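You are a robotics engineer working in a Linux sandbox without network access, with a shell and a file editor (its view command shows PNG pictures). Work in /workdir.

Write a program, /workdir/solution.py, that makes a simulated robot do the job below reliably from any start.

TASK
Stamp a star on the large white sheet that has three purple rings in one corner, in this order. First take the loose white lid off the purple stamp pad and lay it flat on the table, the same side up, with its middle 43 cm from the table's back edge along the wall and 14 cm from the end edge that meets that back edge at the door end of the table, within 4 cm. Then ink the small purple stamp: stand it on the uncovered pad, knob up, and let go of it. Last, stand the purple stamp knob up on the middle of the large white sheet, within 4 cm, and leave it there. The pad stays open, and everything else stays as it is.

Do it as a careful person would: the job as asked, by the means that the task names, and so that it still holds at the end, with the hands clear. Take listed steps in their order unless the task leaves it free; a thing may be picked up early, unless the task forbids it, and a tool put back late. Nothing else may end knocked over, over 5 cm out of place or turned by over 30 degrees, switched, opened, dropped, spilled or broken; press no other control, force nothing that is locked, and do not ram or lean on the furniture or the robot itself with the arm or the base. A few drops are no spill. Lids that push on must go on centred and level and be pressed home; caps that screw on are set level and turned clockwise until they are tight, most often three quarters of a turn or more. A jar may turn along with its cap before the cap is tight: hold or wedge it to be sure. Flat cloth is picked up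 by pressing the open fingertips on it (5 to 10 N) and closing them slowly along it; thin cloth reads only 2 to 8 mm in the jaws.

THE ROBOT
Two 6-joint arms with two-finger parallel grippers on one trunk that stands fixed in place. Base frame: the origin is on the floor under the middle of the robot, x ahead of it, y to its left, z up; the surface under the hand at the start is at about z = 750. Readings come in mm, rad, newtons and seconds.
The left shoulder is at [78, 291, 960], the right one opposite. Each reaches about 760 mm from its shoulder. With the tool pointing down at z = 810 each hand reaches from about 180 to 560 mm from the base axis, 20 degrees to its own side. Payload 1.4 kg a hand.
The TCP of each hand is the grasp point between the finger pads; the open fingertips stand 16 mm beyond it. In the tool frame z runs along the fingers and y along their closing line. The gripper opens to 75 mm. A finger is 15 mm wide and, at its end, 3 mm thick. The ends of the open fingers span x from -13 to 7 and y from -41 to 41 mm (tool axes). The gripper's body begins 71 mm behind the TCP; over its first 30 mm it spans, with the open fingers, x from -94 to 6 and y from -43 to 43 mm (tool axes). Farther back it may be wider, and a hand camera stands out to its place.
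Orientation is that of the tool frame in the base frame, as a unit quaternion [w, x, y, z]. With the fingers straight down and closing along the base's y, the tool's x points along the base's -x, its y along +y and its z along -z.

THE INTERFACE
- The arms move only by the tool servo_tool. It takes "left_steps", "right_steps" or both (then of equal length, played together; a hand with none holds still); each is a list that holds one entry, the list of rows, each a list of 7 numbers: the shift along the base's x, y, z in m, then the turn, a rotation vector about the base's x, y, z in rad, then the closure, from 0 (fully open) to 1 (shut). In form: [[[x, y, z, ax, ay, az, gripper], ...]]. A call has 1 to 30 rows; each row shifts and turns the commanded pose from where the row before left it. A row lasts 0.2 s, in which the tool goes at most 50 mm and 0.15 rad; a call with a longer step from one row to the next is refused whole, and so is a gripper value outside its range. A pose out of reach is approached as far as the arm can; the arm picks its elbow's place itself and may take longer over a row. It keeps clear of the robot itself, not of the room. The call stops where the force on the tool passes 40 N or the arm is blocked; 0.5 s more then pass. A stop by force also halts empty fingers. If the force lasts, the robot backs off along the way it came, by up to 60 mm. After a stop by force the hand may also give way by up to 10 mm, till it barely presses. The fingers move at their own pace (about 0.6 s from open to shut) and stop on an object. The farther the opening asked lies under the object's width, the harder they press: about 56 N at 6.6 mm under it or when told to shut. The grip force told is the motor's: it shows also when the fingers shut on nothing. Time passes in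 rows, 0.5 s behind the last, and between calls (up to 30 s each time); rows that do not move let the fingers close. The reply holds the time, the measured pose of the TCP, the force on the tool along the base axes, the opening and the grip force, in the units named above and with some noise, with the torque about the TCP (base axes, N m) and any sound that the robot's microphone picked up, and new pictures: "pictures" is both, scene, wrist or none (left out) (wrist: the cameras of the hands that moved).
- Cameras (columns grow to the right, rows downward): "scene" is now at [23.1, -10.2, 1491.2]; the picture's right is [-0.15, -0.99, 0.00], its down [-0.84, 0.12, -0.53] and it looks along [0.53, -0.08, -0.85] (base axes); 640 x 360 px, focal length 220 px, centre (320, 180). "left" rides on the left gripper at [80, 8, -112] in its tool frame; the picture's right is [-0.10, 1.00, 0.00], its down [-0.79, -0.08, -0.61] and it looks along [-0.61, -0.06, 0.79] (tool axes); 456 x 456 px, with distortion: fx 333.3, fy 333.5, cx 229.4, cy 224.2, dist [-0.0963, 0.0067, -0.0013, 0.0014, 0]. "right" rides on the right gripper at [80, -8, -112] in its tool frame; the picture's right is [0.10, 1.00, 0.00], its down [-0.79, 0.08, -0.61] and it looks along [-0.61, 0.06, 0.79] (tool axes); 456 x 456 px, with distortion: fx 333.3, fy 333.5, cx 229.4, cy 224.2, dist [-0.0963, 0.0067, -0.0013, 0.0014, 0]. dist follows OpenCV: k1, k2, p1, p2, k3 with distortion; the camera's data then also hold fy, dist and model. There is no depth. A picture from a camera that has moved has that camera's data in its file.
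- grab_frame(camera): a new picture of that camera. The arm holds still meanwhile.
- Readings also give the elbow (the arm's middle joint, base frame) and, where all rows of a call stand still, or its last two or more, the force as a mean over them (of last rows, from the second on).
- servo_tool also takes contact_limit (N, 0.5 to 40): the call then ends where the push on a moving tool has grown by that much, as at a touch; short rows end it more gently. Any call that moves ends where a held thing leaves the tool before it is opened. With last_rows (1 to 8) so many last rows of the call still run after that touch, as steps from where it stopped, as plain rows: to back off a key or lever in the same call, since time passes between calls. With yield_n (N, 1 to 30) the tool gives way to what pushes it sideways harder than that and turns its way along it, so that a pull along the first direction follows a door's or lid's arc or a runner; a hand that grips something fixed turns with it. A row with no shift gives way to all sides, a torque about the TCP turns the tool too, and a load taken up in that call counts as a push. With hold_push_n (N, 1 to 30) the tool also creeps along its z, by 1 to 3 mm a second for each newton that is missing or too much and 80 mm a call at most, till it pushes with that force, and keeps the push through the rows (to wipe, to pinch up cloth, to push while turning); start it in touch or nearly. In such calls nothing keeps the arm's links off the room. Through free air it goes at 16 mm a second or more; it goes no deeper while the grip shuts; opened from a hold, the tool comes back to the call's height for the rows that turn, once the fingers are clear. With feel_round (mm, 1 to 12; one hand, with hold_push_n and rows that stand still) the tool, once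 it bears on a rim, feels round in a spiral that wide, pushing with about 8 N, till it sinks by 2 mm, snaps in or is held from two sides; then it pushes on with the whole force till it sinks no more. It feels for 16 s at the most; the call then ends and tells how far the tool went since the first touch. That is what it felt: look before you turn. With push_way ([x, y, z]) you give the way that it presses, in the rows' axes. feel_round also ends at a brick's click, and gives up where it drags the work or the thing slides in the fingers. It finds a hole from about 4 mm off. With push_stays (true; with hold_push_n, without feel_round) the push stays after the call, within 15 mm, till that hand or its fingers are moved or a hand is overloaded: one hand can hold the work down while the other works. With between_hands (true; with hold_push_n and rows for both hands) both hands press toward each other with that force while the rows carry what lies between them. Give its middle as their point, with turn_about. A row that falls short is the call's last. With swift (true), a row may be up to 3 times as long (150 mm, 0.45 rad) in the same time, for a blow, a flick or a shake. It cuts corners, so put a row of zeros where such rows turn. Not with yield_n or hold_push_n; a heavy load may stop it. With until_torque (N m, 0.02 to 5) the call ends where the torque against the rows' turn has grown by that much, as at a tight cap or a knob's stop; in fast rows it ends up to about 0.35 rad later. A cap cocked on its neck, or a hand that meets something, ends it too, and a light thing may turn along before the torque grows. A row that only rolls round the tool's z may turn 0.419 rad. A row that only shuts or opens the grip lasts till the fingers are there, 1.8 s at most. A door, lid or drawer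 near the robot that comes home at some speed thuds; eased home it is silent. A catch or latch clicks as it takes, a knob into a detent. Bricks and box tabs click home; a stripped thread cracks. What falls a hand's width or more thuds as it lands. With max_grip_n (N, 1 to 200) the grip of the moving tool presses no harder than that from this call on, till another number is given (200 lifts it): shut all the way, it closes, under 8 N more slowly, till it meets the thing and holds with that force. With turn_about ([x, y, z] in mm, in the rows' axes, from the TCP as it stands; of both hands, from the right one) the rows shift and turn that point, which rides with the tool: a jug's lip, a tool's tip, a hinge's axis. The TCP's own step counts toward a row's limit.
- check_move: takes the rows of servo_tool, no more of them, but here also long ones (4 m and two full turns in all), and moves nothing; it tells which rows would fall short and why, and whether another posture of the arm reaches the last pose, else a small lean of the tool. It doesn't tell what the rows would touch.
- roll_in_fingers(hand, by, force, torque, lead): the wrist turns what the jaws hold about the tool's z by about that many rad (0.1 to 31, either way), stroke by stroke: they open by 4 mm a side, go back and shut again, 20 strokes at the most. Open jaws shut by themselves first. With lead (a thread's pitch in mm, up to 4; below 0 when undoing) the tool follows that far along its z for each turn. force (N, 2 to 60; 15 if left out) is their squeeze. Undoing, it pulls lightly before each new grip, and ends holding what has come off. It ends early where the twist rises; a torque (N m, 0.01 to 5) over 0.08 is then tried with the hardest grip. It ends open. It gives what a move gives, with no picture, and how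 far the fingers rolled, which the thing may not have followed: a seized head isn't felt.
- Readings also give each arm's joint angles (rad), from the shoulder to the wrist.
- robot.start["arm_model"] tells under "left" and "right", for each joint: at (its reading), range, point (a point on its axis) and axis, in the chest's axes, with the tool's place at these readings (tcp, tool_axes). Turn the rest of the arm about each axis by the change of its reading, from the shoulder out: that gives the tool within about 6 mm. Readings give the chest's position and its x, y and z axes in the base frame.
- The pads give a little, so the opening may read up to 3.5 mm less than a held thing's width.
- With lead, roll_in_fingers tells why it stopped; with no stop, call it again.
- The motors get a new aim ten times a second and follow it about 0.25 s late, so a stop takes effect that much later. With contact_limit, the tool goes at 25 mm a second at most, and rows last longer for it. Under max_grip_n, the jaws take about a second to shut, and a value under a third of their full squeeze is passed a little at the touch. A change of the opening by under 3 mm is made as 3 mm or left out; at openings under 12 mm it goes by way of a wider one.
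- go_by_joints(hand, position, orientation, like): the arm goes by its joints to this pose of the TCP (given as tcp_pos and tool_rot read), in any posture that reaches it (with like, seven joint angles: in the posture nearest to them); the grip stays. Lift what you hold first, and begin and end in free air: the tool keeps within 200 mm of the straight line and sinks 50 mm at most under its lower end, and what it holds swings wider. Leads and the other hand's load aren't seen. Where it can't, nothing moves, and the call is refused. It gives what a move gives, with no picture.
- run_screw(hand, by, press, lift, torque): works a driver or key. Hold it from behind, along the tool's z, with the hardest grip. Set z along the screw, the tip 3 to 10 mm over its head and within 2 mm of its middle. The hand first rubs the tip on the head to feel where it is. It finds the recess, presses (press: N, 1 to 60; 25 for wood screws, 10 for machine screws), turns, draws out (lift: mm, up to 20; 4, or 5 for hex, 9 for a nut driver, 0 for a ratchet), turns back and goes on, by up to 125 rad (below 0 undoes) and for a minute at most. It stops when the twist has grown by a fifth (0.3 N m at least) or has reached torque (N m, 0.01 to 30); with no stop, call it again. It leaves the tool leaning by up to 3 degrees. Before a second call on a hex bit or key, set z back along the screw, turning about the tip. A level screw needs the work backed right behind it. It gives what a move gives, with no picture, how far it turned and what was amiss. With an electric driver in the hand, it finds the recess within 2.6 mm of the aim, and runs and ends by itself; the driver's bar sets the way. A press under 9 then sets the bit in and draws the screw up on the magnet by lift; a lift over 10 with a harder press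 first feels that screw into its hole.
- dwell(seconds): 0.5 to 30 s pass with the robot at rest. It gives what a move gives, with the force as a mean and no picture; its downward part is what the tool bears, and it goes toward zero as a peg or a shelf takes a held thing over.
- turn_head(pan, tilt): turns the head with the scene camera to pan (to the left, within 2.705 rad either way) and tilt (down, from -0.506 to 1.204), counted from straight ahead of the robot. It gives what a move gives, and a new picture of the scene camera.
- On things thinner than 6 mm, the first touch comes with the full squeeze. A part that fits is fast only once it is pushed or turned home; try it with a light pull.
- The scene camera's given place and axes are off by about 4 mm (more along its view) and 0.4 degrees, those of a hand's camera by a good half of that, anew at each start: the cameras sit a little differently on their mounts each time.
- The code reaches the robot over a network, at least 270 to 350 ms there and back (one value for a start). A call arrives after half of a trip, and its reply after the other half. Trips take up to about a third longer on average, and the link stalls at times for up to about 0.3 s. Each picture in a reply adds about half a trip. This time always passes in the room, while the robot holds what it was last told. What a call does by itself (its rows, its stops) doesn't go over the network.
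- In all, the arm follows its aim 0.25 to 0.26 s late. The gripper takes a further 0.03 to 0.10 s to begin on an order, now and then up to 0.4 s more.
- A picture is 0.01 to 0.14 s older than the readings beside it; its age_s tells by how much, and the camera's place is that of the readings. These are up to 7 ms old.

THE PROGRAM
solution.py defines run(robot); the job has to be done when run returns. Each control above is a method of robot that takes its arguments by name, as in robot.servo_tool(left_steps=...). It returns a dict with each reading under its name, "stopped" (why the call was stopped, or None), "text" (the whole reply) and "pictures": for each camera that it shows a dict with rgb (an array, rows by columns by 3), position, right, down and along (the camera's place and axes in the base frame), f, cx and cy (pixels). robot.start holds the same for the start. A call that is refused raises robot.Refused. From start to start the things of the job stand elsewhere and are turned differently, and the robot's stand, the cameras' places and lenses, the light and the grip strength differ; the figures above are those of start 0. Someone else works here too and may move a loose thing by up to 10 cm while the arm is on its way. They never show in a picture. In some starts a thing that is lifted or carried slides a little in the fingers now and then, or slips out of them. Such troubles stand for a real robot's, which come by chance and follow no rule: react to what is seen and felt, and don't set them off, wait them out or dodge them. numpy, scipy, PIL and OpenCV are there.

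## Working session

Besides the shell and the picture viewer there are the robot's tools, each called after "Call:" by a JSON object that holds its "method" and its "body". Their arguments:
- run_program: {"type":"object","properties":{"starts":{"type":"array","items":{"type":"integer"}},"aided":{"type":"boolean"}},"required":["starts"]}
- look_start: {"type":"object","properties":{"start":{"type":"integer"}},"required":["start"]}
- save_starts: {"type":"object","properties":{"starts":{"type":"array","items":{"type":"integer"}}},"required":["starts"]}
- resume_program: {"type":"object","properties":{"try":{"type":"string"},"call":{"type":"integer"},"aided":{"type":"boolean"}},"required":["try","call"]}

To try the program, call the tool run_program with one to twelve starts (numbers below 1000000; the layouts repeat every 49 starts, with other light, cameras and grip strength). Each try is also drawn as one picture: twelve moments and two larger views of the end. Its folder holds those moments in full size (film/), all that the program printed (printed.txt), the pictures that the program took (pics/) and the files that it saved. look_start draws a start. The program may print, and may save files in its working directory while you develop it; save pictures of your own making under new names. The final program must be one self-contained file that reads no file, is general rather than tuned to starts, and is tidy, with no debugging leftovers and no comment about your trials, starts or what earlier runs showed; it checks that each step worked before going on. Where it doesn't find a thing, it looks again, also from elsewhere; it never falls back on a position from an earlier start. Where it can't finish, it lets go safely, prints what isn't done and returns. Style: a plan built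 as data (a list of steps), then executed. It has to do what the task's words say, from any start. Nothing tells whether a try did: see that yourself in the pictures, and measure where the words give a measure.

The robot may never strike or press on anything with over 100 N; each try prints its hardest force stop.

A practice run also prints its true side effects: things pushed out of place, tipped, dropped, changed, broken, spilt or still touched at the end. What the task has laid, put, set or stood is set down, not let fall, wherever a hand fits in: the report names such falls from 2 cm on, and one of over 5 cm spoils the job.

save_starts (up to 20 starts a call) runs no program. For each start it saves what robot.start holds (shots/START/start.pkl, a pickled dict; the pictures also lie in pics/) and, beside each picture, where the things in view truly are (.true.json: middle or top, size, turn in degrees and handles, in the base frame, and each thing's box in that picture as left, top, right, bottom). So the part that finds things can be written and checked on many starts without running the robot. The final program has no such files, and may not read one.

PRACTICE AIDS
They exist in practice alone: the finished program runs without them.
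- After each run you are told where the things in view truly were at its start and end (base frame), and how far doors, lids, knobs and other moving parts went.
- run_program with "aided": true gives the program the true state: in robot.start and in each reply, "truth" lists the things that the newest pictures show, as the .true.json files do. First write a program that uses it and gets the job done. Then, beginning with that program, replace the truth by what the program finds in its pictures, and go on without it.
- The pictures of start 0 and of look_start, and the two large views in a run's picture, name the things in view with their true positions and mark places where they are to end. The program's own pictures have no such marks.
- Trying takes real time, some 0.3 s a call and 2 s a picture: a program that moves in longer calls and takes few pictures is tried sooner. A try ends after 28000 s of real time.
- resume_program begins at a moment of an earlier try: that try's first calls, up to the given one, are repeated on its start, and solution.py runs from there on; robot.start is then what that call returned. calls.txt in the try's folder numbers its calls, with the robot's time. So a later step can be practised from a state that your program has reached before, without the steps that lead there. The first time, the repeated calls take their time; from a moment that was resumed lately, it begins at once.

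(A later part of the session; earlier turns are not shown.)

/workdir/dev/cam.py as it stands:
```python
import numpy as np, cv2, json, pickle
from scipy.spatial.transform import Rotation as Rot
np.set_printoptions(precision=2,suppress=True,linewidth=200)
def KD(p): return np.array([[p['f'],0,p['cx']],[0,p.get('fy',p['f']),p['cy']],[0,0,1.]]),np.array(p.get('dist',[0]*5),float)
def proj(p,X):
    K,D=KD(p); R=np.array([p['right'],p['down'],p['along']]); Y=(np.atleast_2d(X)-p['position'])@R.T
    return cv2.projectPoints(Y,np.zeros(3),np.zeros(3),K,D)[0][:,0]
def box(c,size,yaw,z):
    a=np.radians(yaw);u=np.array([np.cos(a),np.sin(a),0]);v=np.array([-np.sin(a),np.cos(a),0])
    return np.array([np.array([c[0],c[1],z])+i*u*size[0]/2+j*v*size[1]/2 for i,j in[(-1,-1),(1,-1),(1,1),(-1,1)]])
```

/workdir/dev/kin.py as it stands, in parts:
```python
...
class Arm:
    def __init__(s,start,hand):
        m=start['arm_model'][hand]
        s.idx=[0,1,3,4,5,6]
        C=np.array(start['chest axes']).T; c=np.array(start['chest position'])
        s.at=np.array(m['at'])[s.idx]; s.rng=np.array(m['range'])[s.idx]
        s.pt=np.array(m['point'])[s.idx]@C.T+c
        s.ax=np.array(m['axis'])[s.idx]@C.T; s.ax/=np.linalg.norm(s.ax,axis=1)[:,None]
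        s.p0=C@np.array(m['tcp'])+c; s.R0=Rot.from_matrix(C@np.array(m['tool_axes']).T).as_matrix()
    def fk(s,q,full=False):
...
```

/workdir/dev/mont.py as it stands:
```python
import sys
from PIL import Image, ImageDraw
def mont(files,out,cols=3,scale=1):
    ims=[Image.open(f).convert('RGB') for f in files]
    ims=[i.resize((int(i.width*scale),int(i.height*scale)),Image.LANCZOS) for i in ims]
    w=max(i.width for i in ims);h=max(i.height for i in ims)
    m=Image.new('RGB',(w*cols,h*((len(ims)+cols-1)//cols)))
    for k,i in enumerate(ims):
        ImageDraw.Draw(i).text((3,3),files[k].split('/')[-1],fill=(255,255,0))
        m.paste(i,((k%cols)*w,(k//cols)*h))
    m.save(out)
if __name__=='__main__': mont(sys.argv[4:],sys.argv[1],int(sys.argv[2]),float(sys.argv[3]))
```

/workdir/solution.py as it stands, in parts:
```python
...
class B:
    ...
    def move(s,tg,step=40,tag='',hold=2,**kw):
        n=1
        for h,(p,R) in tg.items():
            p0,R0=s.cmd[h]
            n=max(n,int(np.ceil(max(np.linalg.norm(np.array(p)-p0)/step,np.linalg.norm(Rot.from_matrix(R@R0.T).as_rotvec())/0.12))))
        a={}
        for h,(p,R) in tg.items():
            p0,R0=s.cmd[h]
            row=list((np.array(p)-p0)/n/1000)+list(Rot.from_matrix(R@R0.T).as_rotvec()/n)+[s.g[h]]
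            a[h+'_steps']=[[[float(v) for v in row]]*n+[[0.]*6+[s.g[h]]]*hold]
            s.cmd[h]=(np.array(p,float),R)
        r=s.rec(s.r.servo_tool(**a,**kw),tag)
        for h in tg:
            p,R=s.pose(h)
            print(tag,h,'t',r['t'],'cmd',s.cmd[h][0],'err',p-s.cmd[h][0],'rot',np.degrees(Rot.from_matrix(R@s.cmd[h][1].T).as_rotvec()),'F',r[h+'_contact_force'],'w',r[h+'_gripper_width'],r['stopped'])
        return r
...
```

View /tmp/a.png

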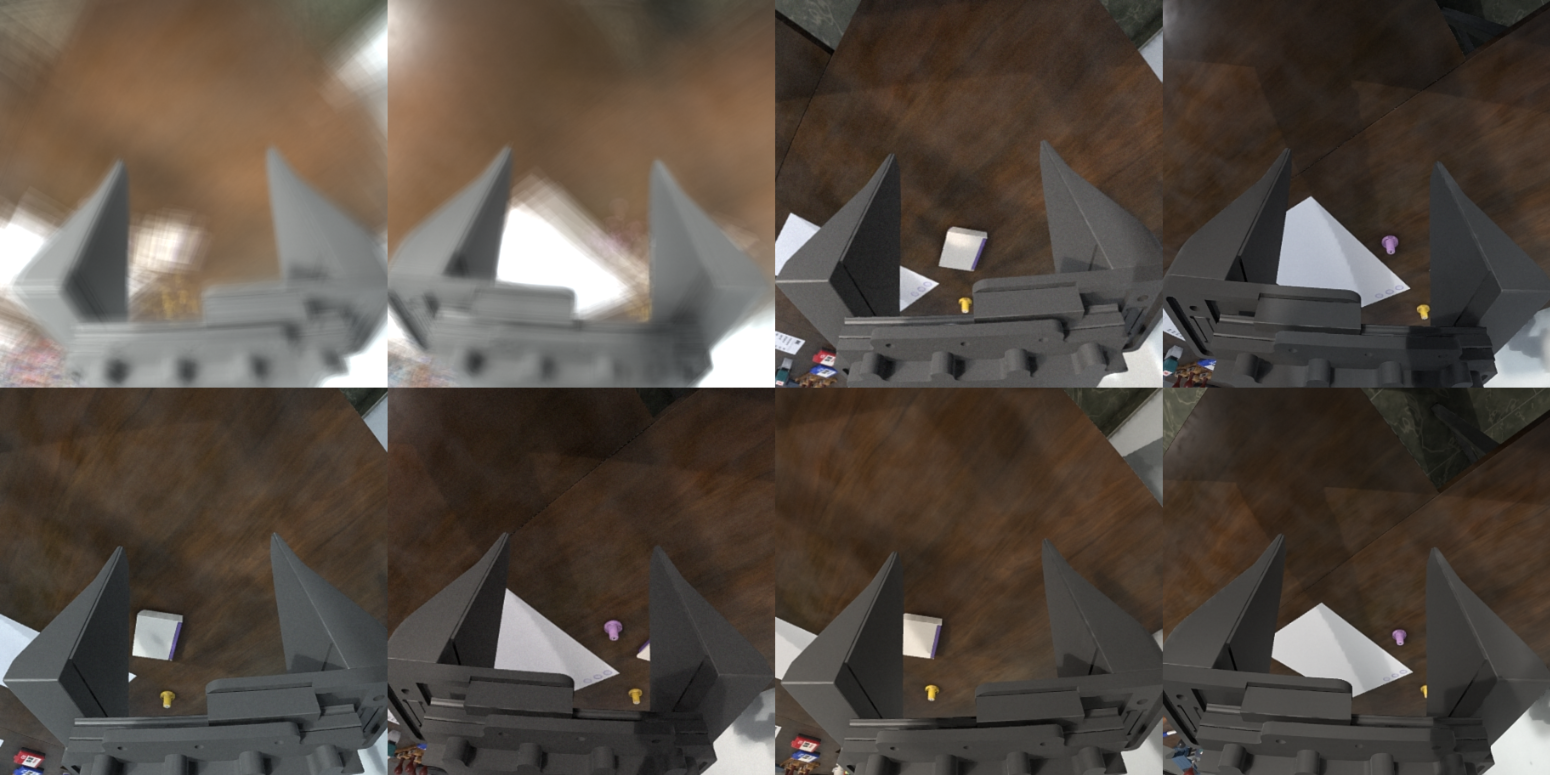

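```bash
cd /workdir; python3 -c "
import sys; sys.path.insert(0,'dev')
from cam import *
ims=[]
for c in ['left','right']:
    im=cv2.imread(f'/tmp/med_{c}.png')
    d=pickle.load(open('shots/0/start.pkl','rb'))
    p=dict(d['pictures'][c]); q=d[c+'_tool_rot']; R=Rot.from_quat([q[1],q[2],q[3],q[0]]).as_matrix()
    for k in['right','down','along']: p[k]=R.T@p[k]
    p['position']=np.array([80,7.5,-112.3]) if c=='left' else np.array([79.1,-7.7,-112.1])
    # rectify the two inner faces: x across, z up
    src=cv2.imread(f'shots/14/pics/000_{c}.png'); src=np.clip(src*2.0,0,255).astype(np.uint8)
    for y in(-37.5,37.5):
        X,Z=np.meshgrid(np.arange(-60,30,.25),np.arange(30,-70,-.25))
        uv=proj(p,np.c_[X.ravel(),np.full(X.size,y),Z.ravel()]).astype(np.float32)
        o=[]
        for s in(im,src):
            r=cv2.remap(s,uv[:,0].reshape(X.shape),uv[:,1].reshape(X.shape),cv2.INTER_LINEAR)
            for x in range(-60,30,10):
                for z in range(-60,30,10): cv2.circle(r,((x+60)*4,(30-z)*4),3 if x==z==0 else 1,(0,0,255),-1)
            o.append(r)
        ims.append(np.vstack(o))
cv2.imwrite('/tmp/a.png',np.hstack(ims))
"
```

```text
(no output)
```

View /tmp/a.png

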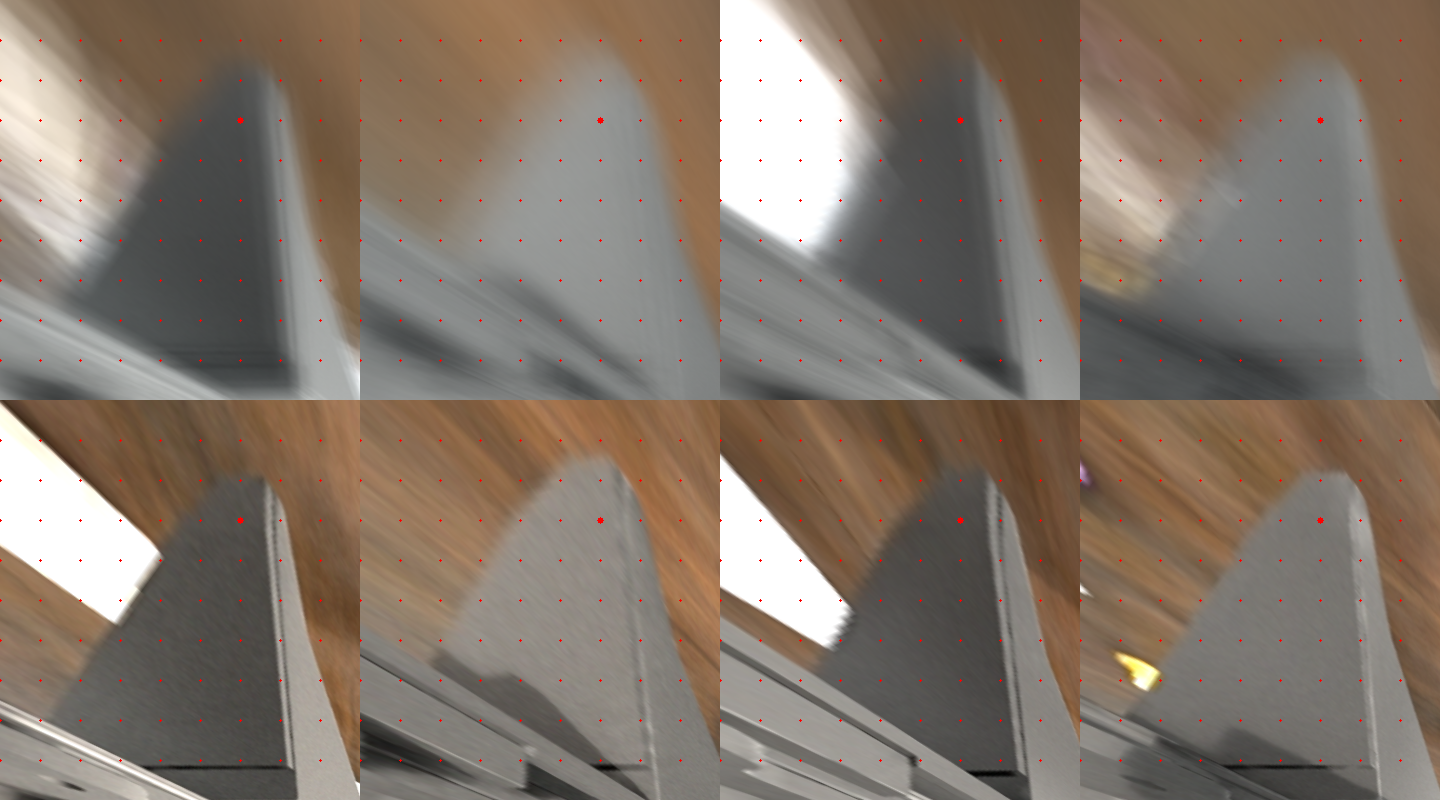

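```bash
cd /workdir; cat > dev/shape.py <<'E'
import sys; sys.path.insert(0,'/workdir/dev')
from cam import *
from scipy.optimize import least_squares
from scipy.ndimage import map_coordinates
def qR(q): return Rot.from_quat([q[1],q[2],q[3],q[0]]).as_matrix()
def prism(poly,x0,x1): return np.array([(x,y,z) for x in(x0,x1) for y,z in poly],float)
def lid(s):
    rear,lip,ch,bot,w,l=s
    wall=[(-w,15),(w,15),(w,bot),(ch,bot),(-w,lip)]
    return [np.vstack([prism([(-w,15),(rear,15),(-w,lip),(rear,14)],-l,l)]),prism(wall,-l,-l+2),prism([(-w,15),(w,15),(w,14),(-w,lip)],l-2,l)]
def lathe(pr,n=24):
    a=np.arange(n)*2*np.pi/n
    return np.array([(r*np.cos(t),r*np.sin(t),z) for r,z in pr for t in a])
def stamp(s):
    rb,z0,z1,rk0,rk1,zk,rt=s
    return [lathe([(rb,z0),(rb,z1)]),lathe([(rk0,z1),(rk1,zk),(rt,27)])]
sheet=[np.array([(x,y,0.) for x in(-148.5,148.5) for y in(-105,105)])]
def place(X,p):
    a=np.radians(p[2]);return X@Rot.from_euler('z',a).as_matrix().T+[p[0],p[1],750]
class V:
    def __init__(s,r,h):
        s.p=r['pictures'][h]; s.R=qR(r[h+'_tool_rot']); s.t=np.array(r[h+'_tcp_pos']); s.h=h
        f=s.p['rgb'].astype(np.float32); g=np.median(f[400:440,150:300].reshape(-1,3),0); f=f*g.mean()/g
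        s.F={'w':cv2.GaussianBlur(f.mean(2),(0,0),.8),'p':cv2.GaussianBlur(f[...,0]*.5+f[...,2]-1.5*f[...,1],(0,0),.8)}
        m=np.zeros((456,456),np.uint8); m[325:]=1
        for sg in(-1,1):
            P=np.array([(-7,37.5,16),(5,37.5,16),(5,41,16),(-52,37.5,-62),(13,37.5,-62),(13,68,-62)])*[1,sg,1]
            cv2.fillConvexPoly(m,cv2.convexHull(proj(s.p,P@s.R.T+s.t).astype(np.int32)),1)
        s.m=cv2.dilate(m,np.ones((15,15)))
    def pr(s,X,c):
        Xt=(X-s.t)@s.R; Xt=(Xt-c[3:])@Rot.from_rotvec(np.radians(c[:3])).as_matrix()
        return proj(s.p,Xt@s.R.T+s.t)
def samples(v,c,parts,pose,step=4):
    H=[];out=[]
    for P in parts:
        uv=v.pr(place(P,pose),c).astype(np.float32); H.append((cv2.convexHull(uv,returnPoints=False)[:,0],uv))
    for k,(i,uv) in enumerate(H):
        for a,b in zip(i,np.roll(i,-1)):
            L=np.linalg.norm(uv[a]-uv[b]); n=min(60,int(L/step+.7))
            for t in (np.arange(n)+.5)/max(n,1): out.append((k,a,b,t))
    o=np.array(out); I=o[:,:3].astype(int); t=o[:,3:]
    def pts(parts,dt=0): return np.array([parts[k][a]*(1-u-dt)+parts[k][b]*(u+dt) for (k,a,b),u in zip(I,t)])
    uv=v.pr(place(pts(parts),pose),c); d=v.pr(place(pts(parts,.01),pose),c)-uv; d/=np.linalg.norm(d,axis=1)[:,None]; N=np.c_[d[:,1],-d[:,0]]
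    ok=(uv>6).all(1)&(uv<449).all(1); q=np.clip(uv,0,455).astype(int); ok&=v.m[q[:,1],q[:,0]]==0
    for j,(i,w) in enumerate(H):
        ok&=[I[m,0]==j or cv2.pointPolygonTest(w[i],tuple(map(float,uv[m]+1.5*N[m])),False)<0 for m in range(len(uv))]
    I=I[ok];t=t[ok]
    return pts,uv[ok],N[ok]
def search(F,uv,N,r):
    d=np.arange(-r-1,r+1.01,.5); P=uv[:,None]+d[None,:,None]*N[:,None]
    S=map_coordinates(F,[P[...,1],P[...,0]],order=1,mode='nearest'); G=(S[:,:-2]-S[:,2:]); d=d[1:-1]
    k=np.clip(G.argmax(1),1,len(d)-2); j=np.arange(len(k)); a,b,c=G[j,k-1],G[j,k],G[j,k+1]
    return uv+N*(d[k]+.25*np.clip((a-c)/np.minimum(a-2*b+c,-1e-6),-1,1))[:,None],b>4
if __name__=='__main__':
    vs=[]
    for run in['004_start0','005_start0']:
        for tag,r in pickle.load(open(f'/workdir/runs/{run}/log.pkl','rb')):
            for h in r['pictures']:
                if h!='scene' and tag!='R4': vs.append(V(r,h))
    sl=np.array([25,11.5,-20,2,31.5,46.]); ss=np.array([13.5,1,6.5,6.5,6.5,25,5])
    poses=[(602.2,84,-19),(540,-13,0),(680.5,-154.3,44.8)]
    C=[np.array([0,0,0,0,0,0.]) for v in vs]
    for it,rng in enumerate([25,15,8,4,3,2,2]):
        D=[]
        for n,v in enumerate(vs):
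            obs=[]
            for k,(parts,f) in enumerate([(lid(sl),'w'),(stamp(ss),'p'),(sheet,'w')]):
                pts,uv,N=samples(v,C[n],parts,poses[k])
                if len(uv)<5 or (k==2 and (v.p['position'][2]<850)): continue
                e,g=search(v.F[f],uv,N,rng); obs.append((k,pts,e,N,g))
            def res(c,M,obs=obs,v=v): return np.concatenate([((v.pr(place(pts(M[k]),poses[k]),c)-e)*N).sum(1)*g for k,pts,e,N,g in obs])
            M=[lid(sl),stamp(ss),sheet]
            C[n]=least_squares(lambda c:np.r_[res(c,M),c[:3]/5,c[3:]/8],C[n],loss='cauchy',f_scale=max(.7,rng/4)).x; D.append(res)
        if it>=3:
            o=least_squares(lambda s:np.concatenate([f(c,[lid(np.r_[s[:4],31.5,46]),stamp(s[4:]),sheet]) for f,c in zip(D,C)]),np.r_[sl[:4],ss],loss='cauchy',f_scale=.7,max_nfev=6).x; sl[:4]=o[:4]; ss=o[4:]; print(o)
    ims=[]
    for v,c,f in zip(vs,C,D):
        print(v.h,v.t,'rot',c[:3],'t',c[3:],np.median(np.abs(f(c,[lid(sl),stamp(ss),sheet]))))
        im=v.p['rgb'][...,::-1].copy()
        for k,parts in enumerate([lid(sl),stamp(ss),sheet]):
            for u in samples(v,c,parts,poses[k])[1]: im[int(round(u[1])),int(round(u[0]))]=(0,255,0)
        ims.append(im[:340])
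    cv2.imwrite('/tmp/a.png',np.vstack([np.hstack(ims[i:i+3]) for i in(0,3,6,9)]))
E
time python3 dev/shape.py
```

```text
[ 25.14  11.07 -25.62   2.21  13.83   1.83   7.17   7.59   6.65  25.14   4.79]
[ 25.22  10.79 -24.01   2.26  13.84   2.12   7.26   7.65   6.66  25.36   4.81]
[ 25.26  10.68 -23.96   2.3   13.84   2.33   7.32   7.71   6.63  25.48   4.79]
[ 25.28  10.65 -24.03   2.35  13.83   2.46   7.38   7.77   6.6   25.58   4.74]
left [469.6 137.8 904.3] rot [ 0.91  3.02 -0.01] t [6.86 8.1  0.79] 0.128723220918271
left [559.4 101.1 835.7] rot [0.38 3.1  0.18] t [9.75 8.39 2.13] 0.17206053865206306
left [381.4 150.9 947.5] rot [ 0.06  2.62 -0.09] t [5.69 6.88 0.87] 0.13561029297384897
right [448.3 -89.6 883.4] rot [-0.22  0.54  1.77] t [1.4  0.21 3.92] 0.17258592299983677
right [510.7 -36.4 817.6] rot [-0.27  0.78  1.87] t [ 4.36 -0.96  1.43] 0.16071732113361709
right [ 381.7 -198.9  948.6] rot [-0.08  0.46  1.59] t [0.59 3.6  4.08] 0.07734124099910199
left [576.2  91.  831.3] rot [0.45 3.11 0.43] t [11.19  5.84  2.99] 0.18996950200153484
left [591.8 115.6 834.4] rot [ 2.46  1.72 -1.41] t [13.21  0.99 -2.67] 0.18328497528138485
left [586.5 125.6 834.7] rot [ 2.47  1.28 -1.58] t [12.21  1.92 -2.09] 0.241672513805768
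left [551.5  51.  818.4] rot [-2.4   1.97  1.97] t [3.16 7.89 6.31] 0.18005787301341722
right [571.4  64.8 814.9] rot [0.5  0.83 1.91] t [ 4.28 -0.44  3.62] 0.08926837480425433
right [582.6  26.2 814.1] rot [-0.71  0.7   1.94] t [4.36 4.07 1.73] 0.18695504666426846
real	0m9.283s
user	0m10.443s
sys	0m0.124s
```

View /tmp/a.png

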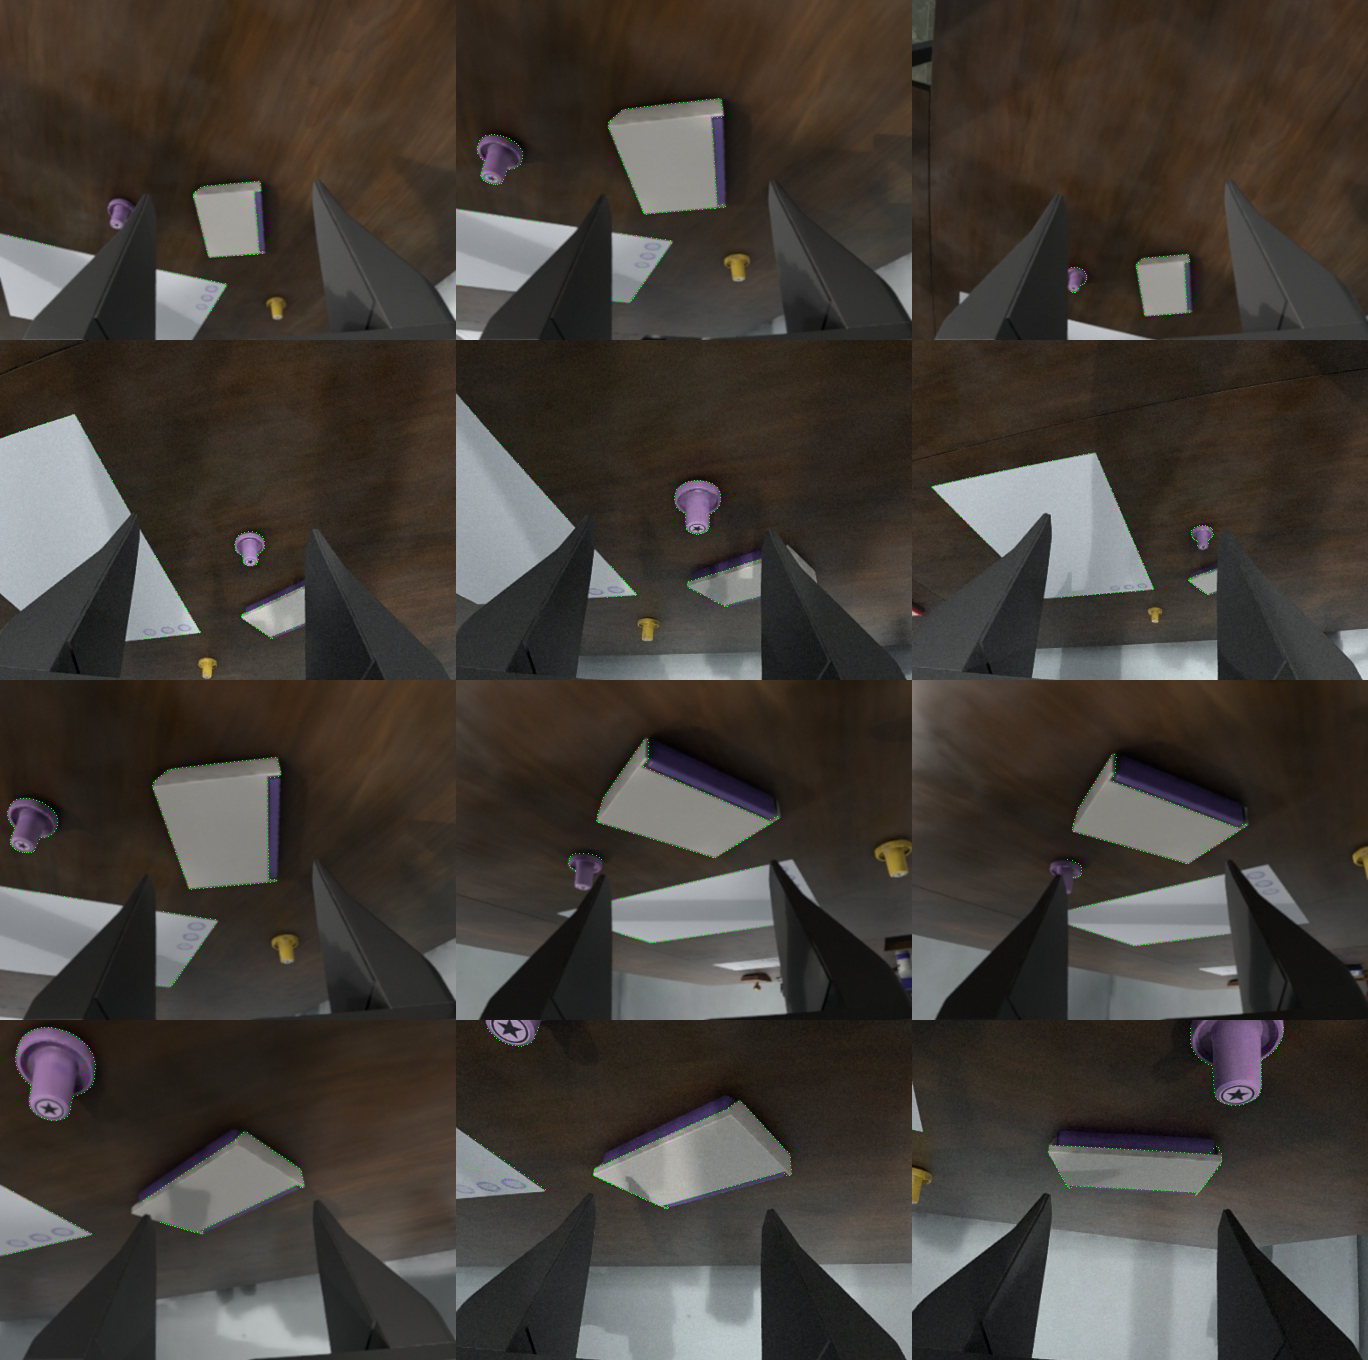

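```bash
cd /workdir; cat > dev/core.py <<'E'
import cv2
import numpy as np
from scipy.ndimage import map_coordinates
from scipy.optimize import least_squares
from scipy.spatial.transform import Rotation

TABLE = 750.0
UP = np.array([0.0, 0.0, 1.0])


def turn(rotvec_deg):
    return Rotation.from_rotvec(rotvec_deg, degrees=True).as_matrix()


def heading(deg):
    return np.array([np.cos(np.radians(deg)), np.sin(np.radians(deg)), 0.0])


def tool_axes(azimuth, tilt):
    """Fingers leaning `tilt` degrees from straight down toward `azimuth`, closing line level."""
    return turn([0, 0, azimuth]) @ turn([0, -tilt, 0]) @ np.diag([-1.0, 1.0, -1.0])


def prism(profile, x0, x1):
    return np.array([(x, y, z) for x in (x0, x1) for y, z in profile], float)


def lathe(profile):
    return np.array([r * heading(a) + z * UP for r, z in profile for a in range(0, 360, 15)])


LID_WALL = [(-31.5, 15), (31.5, 15), (31.5, 2.3), (-24, 2.3), (-31.5, 10.7)]
SHAPES = {
    "lid": [prism([(-31.5, 15), (25.3, 15), (25.3, 14), (-31.5, 10.7)], -46, 46),
            prism(LID_WALL, -46, -44),
            prism([(-31.5, 15), (31.5, 15), (31.5, 14), (-31.5, 10.7)], 44, 46)],
    "pad": [prism([(-30, 0), (30, 0), (30, 14), (-30, 12)], -43, 43)],
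    "stamp": [lathe([(13.8, 2.4), (13.8, 7.4)]), lathe([(7.8, 7.4), (6.6, 25.6), (4.7, 27)])],
    "sheet": [prism([(-105, 0), (105, 0)], -148.5, 148.5)],
}
COLOUR = {"lid": "white", "sheet": "white", "pad": "purple", "stamp": "lilac"}
FINGER = np.array([(-7, 0, 16), (5, 0, 16), (5, 3.5, 16), (-52, 0, -62), (13, 0, -62), (13, 30, -62)], float)


class Thing:
    def __init__(self, name, x, y, yaw=0.0, z=TABLE):
        self.name, self.pose, self.z = name, np.array([x, y, yaw], float), z

    @property
    def foot(self):
        return np.array([self.pose[0], self.pose[1], self.z])

    def place(self, points, pose=None):
        x, y, yaw = self.pose if pose is None else pose
        return np.asarray(points, float) @ turn([0, 0, yaw]).T + [x, y, self.z]


class View:
    def __init__(self, picture, pivot=None, opening=None):
        self.rgb = picture["rgb"].astype(np.float32)
        self.size = np.array(self.rgb.shape[1::-1])
        self.origin = np.array(picture["position"], float)
        self.axes = Rotation.from_matrix([picture[k] for k in ("right", "down", "along")]).as_matrix()
        self.focal = np.array([picture["f"], picture.get("fy", picture["f"])])
        self.centre = np.array([picture["cx"], picture["cy"]])
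        self.dist = np.array(picture.get("dist", np.zeros(5)), float)
        self.pivot = pivot or (self.origin, np.eye(3))
        self.error = np.zeros(6)
        self.hidden = np.zeros(self.rgb.shape[:2], np.uint8)
        if opening is not None:
            p, R = pivot
            for side in (-1, 1):
                finger = (FINGER + [0, opening / 2, 0]) * [1, side, 1]
                cv2.fillConvexPoly(self.hidden, cv2.convexHull(self.project(finger @ R.T + p).astype(np.int32)), 1)
            self.hidden[int(0.72 * self.size[1]):] = 1
            self.hidden = cv2.dilate(self.hidden, np.ones((15, 15)))
            grey = np.median(self.rgb[400:440, 150:300].reshape(-1, 3), 0)
        else:
            grey = np.median(self.rgb[self.rgb.mean(2) > np.percentile(self.rgb.mean(2), 75)], 0)
        r, g, b = cv2.split(cv2.GaussianBlur(self.rgb * (grey.mean() / grey), (0, 0), 0.8))
        self.maps = {"white": (r + g + b) / 3, "purple": b - g, "lilac": 0.5 * r + b - 1.5 * g}

    def project(self, points, error=None):
        error = self.error if error is None else error
        p, R = self.pivot
        local = ((points - p) @ R - error[3:]) @ turn(error[:3])
        cam = (local @ R.T + p - self.origin) @ self.axes.T
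        xy = np.clip(cam[..., :2] / np.maximum(cam[..., 2:], 1.0), -1.6, 1.6)
        k1, k2, p1, p2, k3 = self.dist
        x, y = xy[..., 0], xy[..., 1]
        r2 = x * x + y * y
        radial = 1 + r2 * (k1 + r2 * (k2 + r2 * k3))
        bent = np.stack([x * radial + 2 * p1 * x * y + p2 * (r2 + 2 * x * x),
                         y * radial + p1 * (r2 + 2 * y * y) + 2 * p2 * x * y], -1)
        return bent * self.focal + self.centre

    def sample(self, name, uv):
        return map_coordinates(self.maps[name], [uv[..., 1], uv[..., 0]], order=1, mode="nearest")

    def sees(self, uv):
        px = np.clip(np.round(uv).astype(int), 0, self.size - 1)
        return (uv > 3).all(-1) & (uv < self.size - 4).all(-1) & (self.hidden[px[..., 1], px[..., 0]] == 0)

    def hulls(self, thing):
        return [cv2.convexHull(self.project(thing.place(part)).astype(np.float32)) for part in SHAPES[thing.name]]

    def outline(self, thing, others=()):
        """Points of the thing's outline (own axes), their pixels and outward normals."""
        hulls = self.hulls(thing)
        covers = [h for o in others if o is not thing and o.name != "sheet"
                  and (thing.name in ("sheet", "pad") or o.name == "stamp") for h in self.hulls(o)]
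        rows = []
        for k, part in enumerate(SHAPES[thing.name]):
            uv = self.project(thing.place(part)).astype(np.float32)
            ring = cv2.convexHull(uv, returnPoints=False)[:, 0]
            points, ahead = [], []
            for a, b in zip(ring, np.roll(ring, -1)):
                n = min(50, int(np.linalg.norm(uv[a] - uv[b]) / 4 + 0.8))
                for t in (np.arange(n) + 0.5) / max(n, 1):
                    points.append(part[a] + t * (part[b] - part[a]))
                    ahead.append(points[-1] + 0.01 * (part[b] - part[a]))
            if not points:
                continue
            px = self.project(thing.place(points))
            way = self.project(thing.place(ahead)) - px
            normals = way[:, ::-1] * [1, -1] / (np.linalg.norm(way, axis=1, keepdims=True) + 1e-9)
            for point, at, normal in zip(points, px, normals):
                probe = tuple(map(float, at + 1.5 * normal))
                if (all(cv2.pointPolygonTest(h, probe, False) < 0 for j, h in enumerate(hulls) if j != k)
                        and all(cv2.pointPolygonTest(h, probe, True) < -3 for h in covers)):
                    rows.append(np.r_[point, at, normal])
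        rows = np.array(rows).reshape(-1, 7)
        rows = rows[self.sees(rows[:, 3:5])]
        return rows[:, :3], rows[:, 3:5], rows[:, 5:]

    def edges(self, colour, uv, normals, reach):
        """The strongest fall of a colour along each normal: its pixel and its strength."""
        offsets = np.arange(-reach - 1, reach + 1.01, 0.5)
        probes = uv[:, None] + offsets[None, :, None] * normals[:, None]
        values = self.sample(colour, probes)
        fall = (values[:, :-2] - values[:, 2:]) * self.sees(probes[:, 1:-1])
        k = np.clip(fall.argmax(1), 1, fall.shape[1] - 2)
        a, b, c = (fall[np.arange(len(k)), k + d] for d in (-1, 0, 1))
        shift = offsets[k + 1] + 0.25 * np.clip((a - c) / np.minimum(a - 2 * b + c, -1e-6), -1, 1)
        return uv + normals * shift[:, None], b

    def fit(self, things, spread, slack, reaches=(12, 6, 3, 2)):
        """Fit the view's error and the things' poses to the edges. Gives each thing's (points, share matched)."""
        before = np.concatenate([self.error] + [t.pose for t in things])
        sigma = np.concatenate([np.repeat(spread, 3)] + [slack[t.name] for t in things])
        state = before
        for reach in reaches:
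            found = []
            for k, thing in enumerate(things):
                points, uv, normals = self.outline(thing, things)
                edge, strength = self.edges(COLOUR[thing.name], uv, normals, reach) if len(uv) else (uv, np.zeros(0))
                found.append((thing, slice(6 + 3 * k, 9 + 3 * k), points, edge, normals, strength > 3))

            def misses(s):
                return [((self.project(t.place(points, s[own]), s[:6]) - edge) * normals).sum(1)
                        for t, own, points, edge, normals, _ in found]

            def cost(s):
                miss = np.concatenate([m * f[5] for m, f in zip(misses(s), found)])
                scale = max(0.7, reach / 4)
                return np.r_[np.sign(miss) * np.sqrt(np.log1p((miss / scale) ** 2)) * 0.7, (s - before) / sigma]

            state = least_squares(cost, state, x_scale=sigma, max_nfev=12).x
            self.error = state[:6]
            for thing, own, *_ in found:
                thing.pose = state[own]
        return {f[0].name: (len(m), float(np.mean((np.abs(m) < 1.0) & f[5])) if len(m) else 0.0)
                for m, f in zip(misses(state), found)}


class Hand:
    JOINTS = [0, 1, 3, 4, 5, 6]

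    def __init__(self, robot, name):
        self.robot, self.name, self.reply = robot, name, robot.start
        self.error, self.closure = np.zeros(6), 0.0
        model, chest = robot.start["arm_model"][name], np.array(robot.start["chest position"])
        self.at, self.limits, points, axes = (np.array(model[k])[self.JOINTS] for k in ("at", "range", "point", "axis"))
        self.points, self.axes = points + chest, axes / np.linalg.norm(axes, axis=1, keepdims=True)
        self.home = np.array(model["tcp"]) + chest, Rotation.from_matrix(np.array(model["tool_axes"]).T).as_matrix()

    def read(self, key):
        return self.reply[f"{self.name}_{key}"]

    def reading(self):
        w, x, y, z = self.read("tool_rot")
        return np.array(self.read("tcp_pos")), Rotation.from_quat([x, y, z, w]).as_matrix()

    def pose(self):
        p, R = self.reading()
        return p + R @ self.error[3:], R @ turn(self.error[:3])

    def as_read(self, p, R):
        R = R @ turn(self.error[:3]).T
        return p - R @ self.error[3:], R

    def bearing(self, point):
        dx, dy = (point - self.points[0])[:2]
        return np.degrees(np.arctan2(dy, dx))

    def elbow_bend(self, p, R):
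        """The elbow's angle with the tool at this pose, or 0 if out of reach."""
        p, R = self.as_read(p, R)
        q = self.at.copy()
        for _ in range(60):
            rot, shift, points, axes = np.eye(3), np.zeros(3), [], []
            for point, axis, angle in zip(self.points, self.axes, q - self.at):
                points.append(rot @ point + shift)
                axes.append(rot @ axis)
                joint = turn(np.degrees(angle) * axis)
                shift, rot = shift + rot @ (point - joint @ point), rot @ joint
            tcp, axes = rot @ self.home[0] + shift, np.array(axes)
            miss = np.r_[p - tcp, 200 * Rotation.from_matrix(R @ (rot @ self.home[1]).T).as_rotvec()]
            if np.linalg.norm(miss) < 0.3:
                return q[2]
            jac = np.vstack([np.cross(axes, tcp - np.array(points)).T, 200 * axes.T])
            step = np.linalg.solve(jac.T @ jac + 25 * np.eye(6), jac.T @ miss)
            q = np.clip(q + step * min(1, 0.3 / np.abs(step).max()), *self.limits.T)
        return 0.0

    def servo(self, rows, **options):
        self.reply = self.robot.servo_tool(**{f"{self.name}_steps": [rows]}, **options)
        return self.reply

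    def still(self, count):
        return [[0.0] * 6 + [self.closure]] * count

    def move(self, p, R, pace=30.0, **options):
        (p, R), (p0, R0) = self.as_read(p, R), self.reading()
        way = np.r_[(p - p0) / 1000, Rotation.from_matrix(R @ R0.T).as_rotvec()]
        length = max(np.linalg.norm(p - p0) / pace, np.linalg.norm(way[3:]) / 0.09)
        count = int(np.clip(np.ceil(length) + 1, 1, 28))
        weights = np.minimum(np.minimum(np.arange(count) + 1, count - np.arange(count)), 2.0)
        rows = [[*map(float, way * w / weights.sum()), self.closure] for w in weights]
        return self.servo(rows + self.still(2), **options)

    def off(self, p, R):
        p0, R0 = self.pose()
        return p0 - p, Rotation.from_matrix(R0 @ R.T).as_rotvec(degrees=True)

    def settle(self, p, R, within=1.2, tries=5, pace=30.0):
        for _ in range(tries):
            shift, angle = self.off(p, R)
            if np.linalg.norm(shift) < within and np.linalg.norm(angle) < 1.0:
                return True
            r = self.move(p, R, pace)
            print("   ", self.name, "t", r["t"], "off", *self.off(p, R), "F", self.read("mean force"), r["stopped"])
        return False

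    def grip(self, closure, force=200):
        self.closure = float(closure)
        self.servo(self.still(4), max_grip_n=force)
        return self.read("gripper_width")

    def view(self):
        reply = self.robot.grab_frame(camera=self.name)
        self.reply = {**self.reply, **reply}
        view = View(reply["pictures"][self.name], self.reading(), self.read("gripper_width"))
        view.error = self.error.copy()
        return view
E
cat > dev/dbg.py <<'E'

import pickle
np.set_printoptions(precision=1,suppress=True,linewidth=200)
LOG=[]
SLACK={'lid':[6,6,4],'pad':[6,6,4],'stamp':[6,6,.01],'sheet':[.3,.3,.1]}
def truth(robot,reply=None):
    T={t['name']:t for t in (reply or robot.start)['truth']}; o={}
    for n,k in [('stamp pad lid','lid'),('star stamp','stamp'),('stamp pad','pad')]:
        if n in T: o[k]=Thing(k,*T[n]['centre'][:2],T[n]['yaw'] if k!='stamp' else 0)
    if 'stamped sheet' in T: o['sheet']=Thing('sheet',*np.mean(T['stamped sheet']['corners'],0)[:2],44.8)
    return o
def tr(h,tag):
    print(tag,[(t['name'],t['centre'],t['yaw'],t['tilt'],t['foot_top_z']) for t in h.reply.get('truth',[]) if 'tilt' in t and t['name']!='sun stamp'],'w',h.read('gripper_width'),h.read('grasp_force'))
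def look(h,things,tag,first=False):
    v=h.view()
    LOG.append((tag,h.name,h.reply,h.error.copy(),[(t.name,t.pose.copy(),t.z) for t in things]))
    q=v.fit(things,(4,10) if first else (1.5,5),SLACK,(35,25,12,6,3,2) if first else (12,6,3,2)) if things else None
    h.error=v.error
    print(tag,'err',h.error,[(t.name,t.pose) for t in things],q,'pose',h.pose()[0]); tr(h,'     truth')
    im=v.rgb[...,::-1].astype(np.uint8).copy()
    for t in things:
        for u in v.outline(t,things)[1]: im[int(round(u[1])),int(round(u[0]))]=(0,255,0)
    cv2.imwrite(f'v{len(LOG):02d}_{tag}.png',im)
    pickle.dump(LOG,open('log.pkl','wb'))
E
cat dev/core.py dev/dbg.py > solution.py; cat >> solution.py <<'E'
def run(robot):
    L,Rh=Hand(robot,'left'),Hand(robot,'right')
    W=truth(robot); lid=W['lid']; S=[lid,W['sheet']]
    Rh.move(np.array([230,-520,1000.]),tool_axes(-50,0))
    L.reply=Rh.reply
    tilt=28
    def grasp():
        az=lid.pose[2]+10; R=tool_axes(az,tilt)
        ear=lid.place([-46,31.5,0])
        return ear+heading(az)*(6-13.3)-heading(az+90)*32.7+UP*20,R
    p,R=grasp(); back=-heading(lid.pose[2])
    L.move(p+UP*90+back*30,R); look(L,S,'a',True)
    p,R=grasp(); L.settle(p+UP*28+back*10,R,2); look(L,S,'b')
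    p,R=grasp(); L.settle(p+UP*20,R); look(L,S,'c')
    p,R=grasp(); L.settle(p,R,pace=8); look(L,S,'d')
    p,R=grasp(); L.settle(p,R,pace=8); look(L,S,'e')
    print('w',L.grip(1,10)); look(L,S,'f')
    p,R=L.pose(); L.settle(p+UP*8,R,2,pace=5); look(L,[W['sheet']],'g')
    L.settle(p+UP*22,R,2,pace=5); look(L,[W['sheet']],'h')
    rel=R.T@(lid.foot-p); R2=turn([0,0,-45-lid.pose[2]])@R
    goal=np.array([357,166,TABLE-2.3]); p2=goal-R2@rel
    L.move(p2+UP*22,R2,pace=15); look(L,[],'i')
    L.settle(p2+UP*8,R2,2,pace=5); look(L,[],'j')
    for k in range(8):
        r=L.servo([[0,0,-.002,0,0,0,1.0]]+L.still(2)); print(L.pose()[0],L.read('mean force'))
    look(L,[],'k')
    L.grip(0); p,R=L.pose(); L.move(p+UP*60,R,pace=15); look(L,[],'l')
E
```

```text
(no output)
```

Call:
{"method": "run_program", "body": {"starts": [0], "aided": true}}

```text
start 0: the program ran to its end; ended at 67 s after 42 calls; force stops 0; side effects: none; picture: runs/006_start0/film.png
truly, at the start (base frame, mm): stamp pad lid middle [602.0, 84.0, 758.0], turned -19.0 degrees; door end table area top [357.0, 166.0, 750.0], turned -45.0 degrees; star stamp middle [540.0, -13.0, 763.0], turned 171.0 degrees; stamp pad middle [603.0, 85.0, 757.0], turned -19.0 degrees; stamped sheet middle [681.0, -154.0, 750.0], its own corners [[501.0, -184.0, 750.0], [649.0, -333.0, 750.0], [860.0, -124.0, 750.0], [712.0, 25.0, 750.0]], 100% lying open
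truly, at the end (base frame, mm): stamp pad lid middle [358.0, 163.0, 756.0], turned -42.0 degrees; door end table area top [357.0, 166.0, 750.0], turned -45.0 degrees; star stamp middle [540.0, -13.0, 763.0], turned 171.0 degrees; stamp pad middle [603.0, 85.0, 757.0], turned -19.0 degrees; stamped sheet middle [681.0, -154.0, 750.0], its own corners [[501.0, -184.0, 750.0], [649.0, -333.0, 750.0], [860.0, -124.0, 750.0], [712.0, 25.0, 750.0]], 100% lying open
11.8  7.6  2.3] [('sheet', array([ 680.5, -154. ,   44.8]))] {'sheet': (16, 0.8125)} pose [552.3  96.9 777.3]
     truth [('stamp pad lid', [603.0, 84.0, 767.0], -19.0, 0, [761.0, 774.0]), ('star stamp', [540.0, -13.0, 763.0], 171.0, 0, [750.0, 777.0]), ('stamp pad', [602.0, 85.0, 757.0], -19.0, 0, [750.0, 764.0])] w 65.0 12.3
    left t 37.3 off [ 2.6 -0.4 -0.4] [-0.1 -0.5 -0.1] F [5.52, -2.69, -2.33] None
    left t 38.9 off [-0.4 -0.2  1.1] [-0.2 -0.1  0.4] F [4.19, -1.72, -1.92] None
h err [-0.7  3.6  0.1 11.9  7.7  2.4] [('sheet', array([ 680.5, -154. ,   44.8]))] {'sheet': (22, 0.6818181818181818)} pose [551.6  96.3 791. ]
     truth [('stamp pad lid', [603.0, 84.0, 781.0], -18.0, 1, [774.0, 789.0]), ('star stamp', [540.0, -13.0, 763.0], 171.0, 0, [750.0, 777.0]), ('stamp pad', [603.0, 85.0, 757.0], -19.0, 0, [750.0, 764.0])] w 65.0 11.8
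i err [-0.7  3.6  0.1 11.9  7.7  2.4] [] None pose [320.  198.2 794.1]
     truth [('stamp pad lid', [357.0, 161.0, 787.0], -43.0, 3, [778.0, 796.0]), ('star stamp', [540.0, -13.0, 763.0], 171.0, 0, [750.0, 777.0]), ('stamp pad', [603.0, 85.0, 757.0], -19.0, 0, [750.0, 764.0])] w 64.3 7.3
    left t 47.5 off [ 3.4 -1.7  4.1] [-0.7 -0.8  0.1] F [-0.69, -0.61, 2.61] None
    left t 49.5 off [-0.   0.  -0.7] [-0.  -0.1  0.1] F [-0.2, 0.08, 0.94] None
j err [-0.7  3.6  0.1 11.9  7.7  2.4] [] None pose [319.9 199.1 772.9]
     truth [('stamp pad lid', [357.0, 163.0, 767.0], -43.0, 2, [758.0, 775.0]), ('star stamp', [540.0, -13.0, 763.0], 171.0, 0, [750.0, 777.0]), ('stamp pad', [603.0, 85.0, 757.0], -19.0, 0, [750.0, 764.0])] w 64.3 7.6
[318.8 199.2 771.6] [-0.64, 0.39, 1.97]
[319.4 199.1 768.9] [0.38, 0.12, 2.35]
[319.3 198.9 766.9] [-0.04, 0.33, 2.59]
[319.5 198.7 765.6] [-0.46, 0.33, 4.94]
[319.7 199.2 765.4] [-2.44, 0.56, 6.67]
[319.6 199.  765.1] [-3.06, 0.93, 10.42]
[319.6 199.1 764.8] [-4.88, 1.41, 15.51]
[319.6 199.2 764.6] [-6.03, 1.82, 17.27]
k err [-0.7  3.6  0.1 11.9  7.7  2.4] [] None pose [319.6 199.2 764.6]
     truth [('stamp pad lid', [357.0, 163.0, 759.0], -42.0, 2, [751.0, 768.0]), ('star stamp', [540.0, -13.0, 763.0], 171.0, 0, [750.0, 777.0]), ('stamp pad', [603.0, 85.0, 757.0], -19.0, 0, [750.0, 764.0])] w 64.3 7.1
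l err [-0.7  3.6  0.1 11.9  7.7  2.4] [] None pose [315.2 200.  811.8]
     truth [('stamp pad lid', [358.0, 163.0, 756.0], -42.0, 0, [750.0, 763.0]), ('star stamp', [540.0, -13.0, 763.0], 171.0, 0, [750.0, 777.0]), ('stamp pad', [603.0, 85.0, 757.0], -19.0, 0, [750.0, 764.0])] w 74.9 0.0
```

```bash
cd /workdir; R=runs/006_start0; grep -v truth $R/printed.txt | head -32 | cut -c1-230; python3 dev/mont.py /tmp/a.png 4 .8 $R/v0[1245789]*.png $R/v12*.png
```

```text
a err [-0.8  3.  -0.1 11.5  0.5  2.3] [('lid', array([599.8,  81.1, -17.9])), ('sheet', array([ 680.5, -154. ,   44.8]))] {'lid': (114, 1.0), 'sheet': (41, 1.0)} pose [515.5 106.4 855.9]
    left t 10.4 off [2.4 0.5 1.5] [ 0.1 -0.3 -0.3] F [-5.99, 2.57, 1.6] None
    left t 12.0 off [ 2.8 -0.3  1.2] [ 0.1 -0.4 -0.3] F [1.46, -0.65, 1.4] None
    left t 13.7 off [ 0.8  0.2 -0.7] [-0.1  0.   0.2] F [1.39, -0.59, 1.21] None
b err [-0.7  3.  -0.1 12.5  3.2  2.4] [('lid', array([598.6,  81.8, -17.9])), ('sheet', array([ 680.5, -154. ,   44.8]))] {'lid': (135, 0.9703703703703703), 'sheet': (24, 1.0)} pose [544.8 100.  796.7]
    left t 16.0 off [-2.7  2.  -1.3] [-0.1  0.2  0.3] F [-8.07, 3.7, 1.05] None
    left t 17.6 off [ 0.7 -0.2  0.3] [0.1 0.1 0.2] F [-7.42, 3.73, 0.8] None
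c err [-0.7  3.  -0.2 12.   5.8  2.2] [('lid', array([598.5,  82. , -18.1])), ('sheet', array([ 680.5, -154. ,   44.8]))] {'lid': (143, 0.9440559440559441), 'sheet': (22, 0.9545454545454546)} pose [554.2  96.9 790.7]
    left t 20.3 off [ 2.4 -0.4  3.8] [-0.1 -0.4  0.1] F [1.13, 0.2, 1.93] None
    left t 21.9 off [-0.2  0.3 -0.7] [-0. -0.  0.] F [1.54, -0.08, 1.44] None
d err [-0.7  3.2 -0.2 11.8  7.   2.1] [('lid', array([598.7,  82.3, -18.1])), ('sheet', array([ 680.5, -154. ,   44.8]))] {'lid': (132, 0.9621212121212122), 'sheet': (18, 1.0)} pose [552.8  96.3 769.5]
    left t 24.1 off [-0.4  0.7 -0.6] [0.  0.2 0.1] F [-1.95, 1.47, 1.7] None
e err [-0.7  3.2 -0.2 11.7  6.8  2.1] [('lid', array([598.9,  82.1, -18.2])), ('sheet', array([ 680.5, -154. ,   44.8]))] {'lid': (135, 0.9407407407407408), 'sheet': (18, 1.0)} pose [552.6  95.7 769.4]
w 65.0
f err [-0.6  3.3 -0.1 11.4  7.1  1.9] [('lid', array([600.1,  83.3, -18.4])), ('sheet', array([ 680.5, -154. ,   44.8]))] {'lid': (110, 0.9636363636363636), 'sheet': (14, 1.0)} pose [552.1  96.3 767.9]
    left t 29.4 off [-0.9 -0.  -7.3] [0.1 0.4 0.1] F [-2.05, 1.0, -1.14] None
    left t 31.3 off [-1.4  0.7 -6.4] [ 0.2  0.5 -0.2] F [1.28, -0.44, -2.47] None
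    left t 33.1 off [-3.6  1.4 -3. ] [ 0.6  1.2 -0.1] F [-1.24, 1.4, -2.45] None
    left t 34.8 off [0.2 0.1 1.9] [ 0.1 -0.  -0.1] F [3.79, -1.55, -1.94] None
g err [-0.7  3.8 -0.  11.8  7.6  2.3] [('sheet', array([ 680.5, -154. ,   44.8]))] {'sheet': (16, 0.8125)} pose [552.3  96.9 777.3]
    left t 37.3 off [ 2.6 -0.4 -0.4] [-0.1 -0.5 -0.1] F [5.52, -2.69, -2.33] None
    left t 38.9 off [-0.4 -0.2  1.1] [-0.2 -0.1  0.4] F [4.19, -1.72, -1.92] None
h err [-0.7  3.6  0.1 11.9  7.7  2.4] [('sheet', array([ 680.5, -154. ,   44.8]))] {'sheet': (22, 0.6818181818181818)} pose [551.6  96.3 791. ]
i err [-0.7  3.6  0.1 11.9  7.7  2.4] [] None pose [320.  198.2 794.1]
    left t 47.5 off [ 3.4 -1.7  4.1] [-0.7 -0.8  0.1] F [-0.69, -0.61, 2.61] None
    left t 49.5 off [-0.   0.  -0.7] [-0.  -0.1  0.1] F [-0.2, 0.08, 0.94] None
j err [-0.7  3.6  0.1 11.9  7.7  2.4] [] None pose [319.9 199.1 772.9]
[318.8 199.2 771.6] [-0.64, 0.39, 1.97]
[319.4 199.1 768.9] [0.38, 0.12, 2.35]
[319.3 198.9 766.9] [-0.04, 0.33, 2.59]
[319.5 198.7 765.6] [-0.46, 0.33, 4.94]
[319.7 199.2 765.4] [-2.44, 0.56, 6.67]
```

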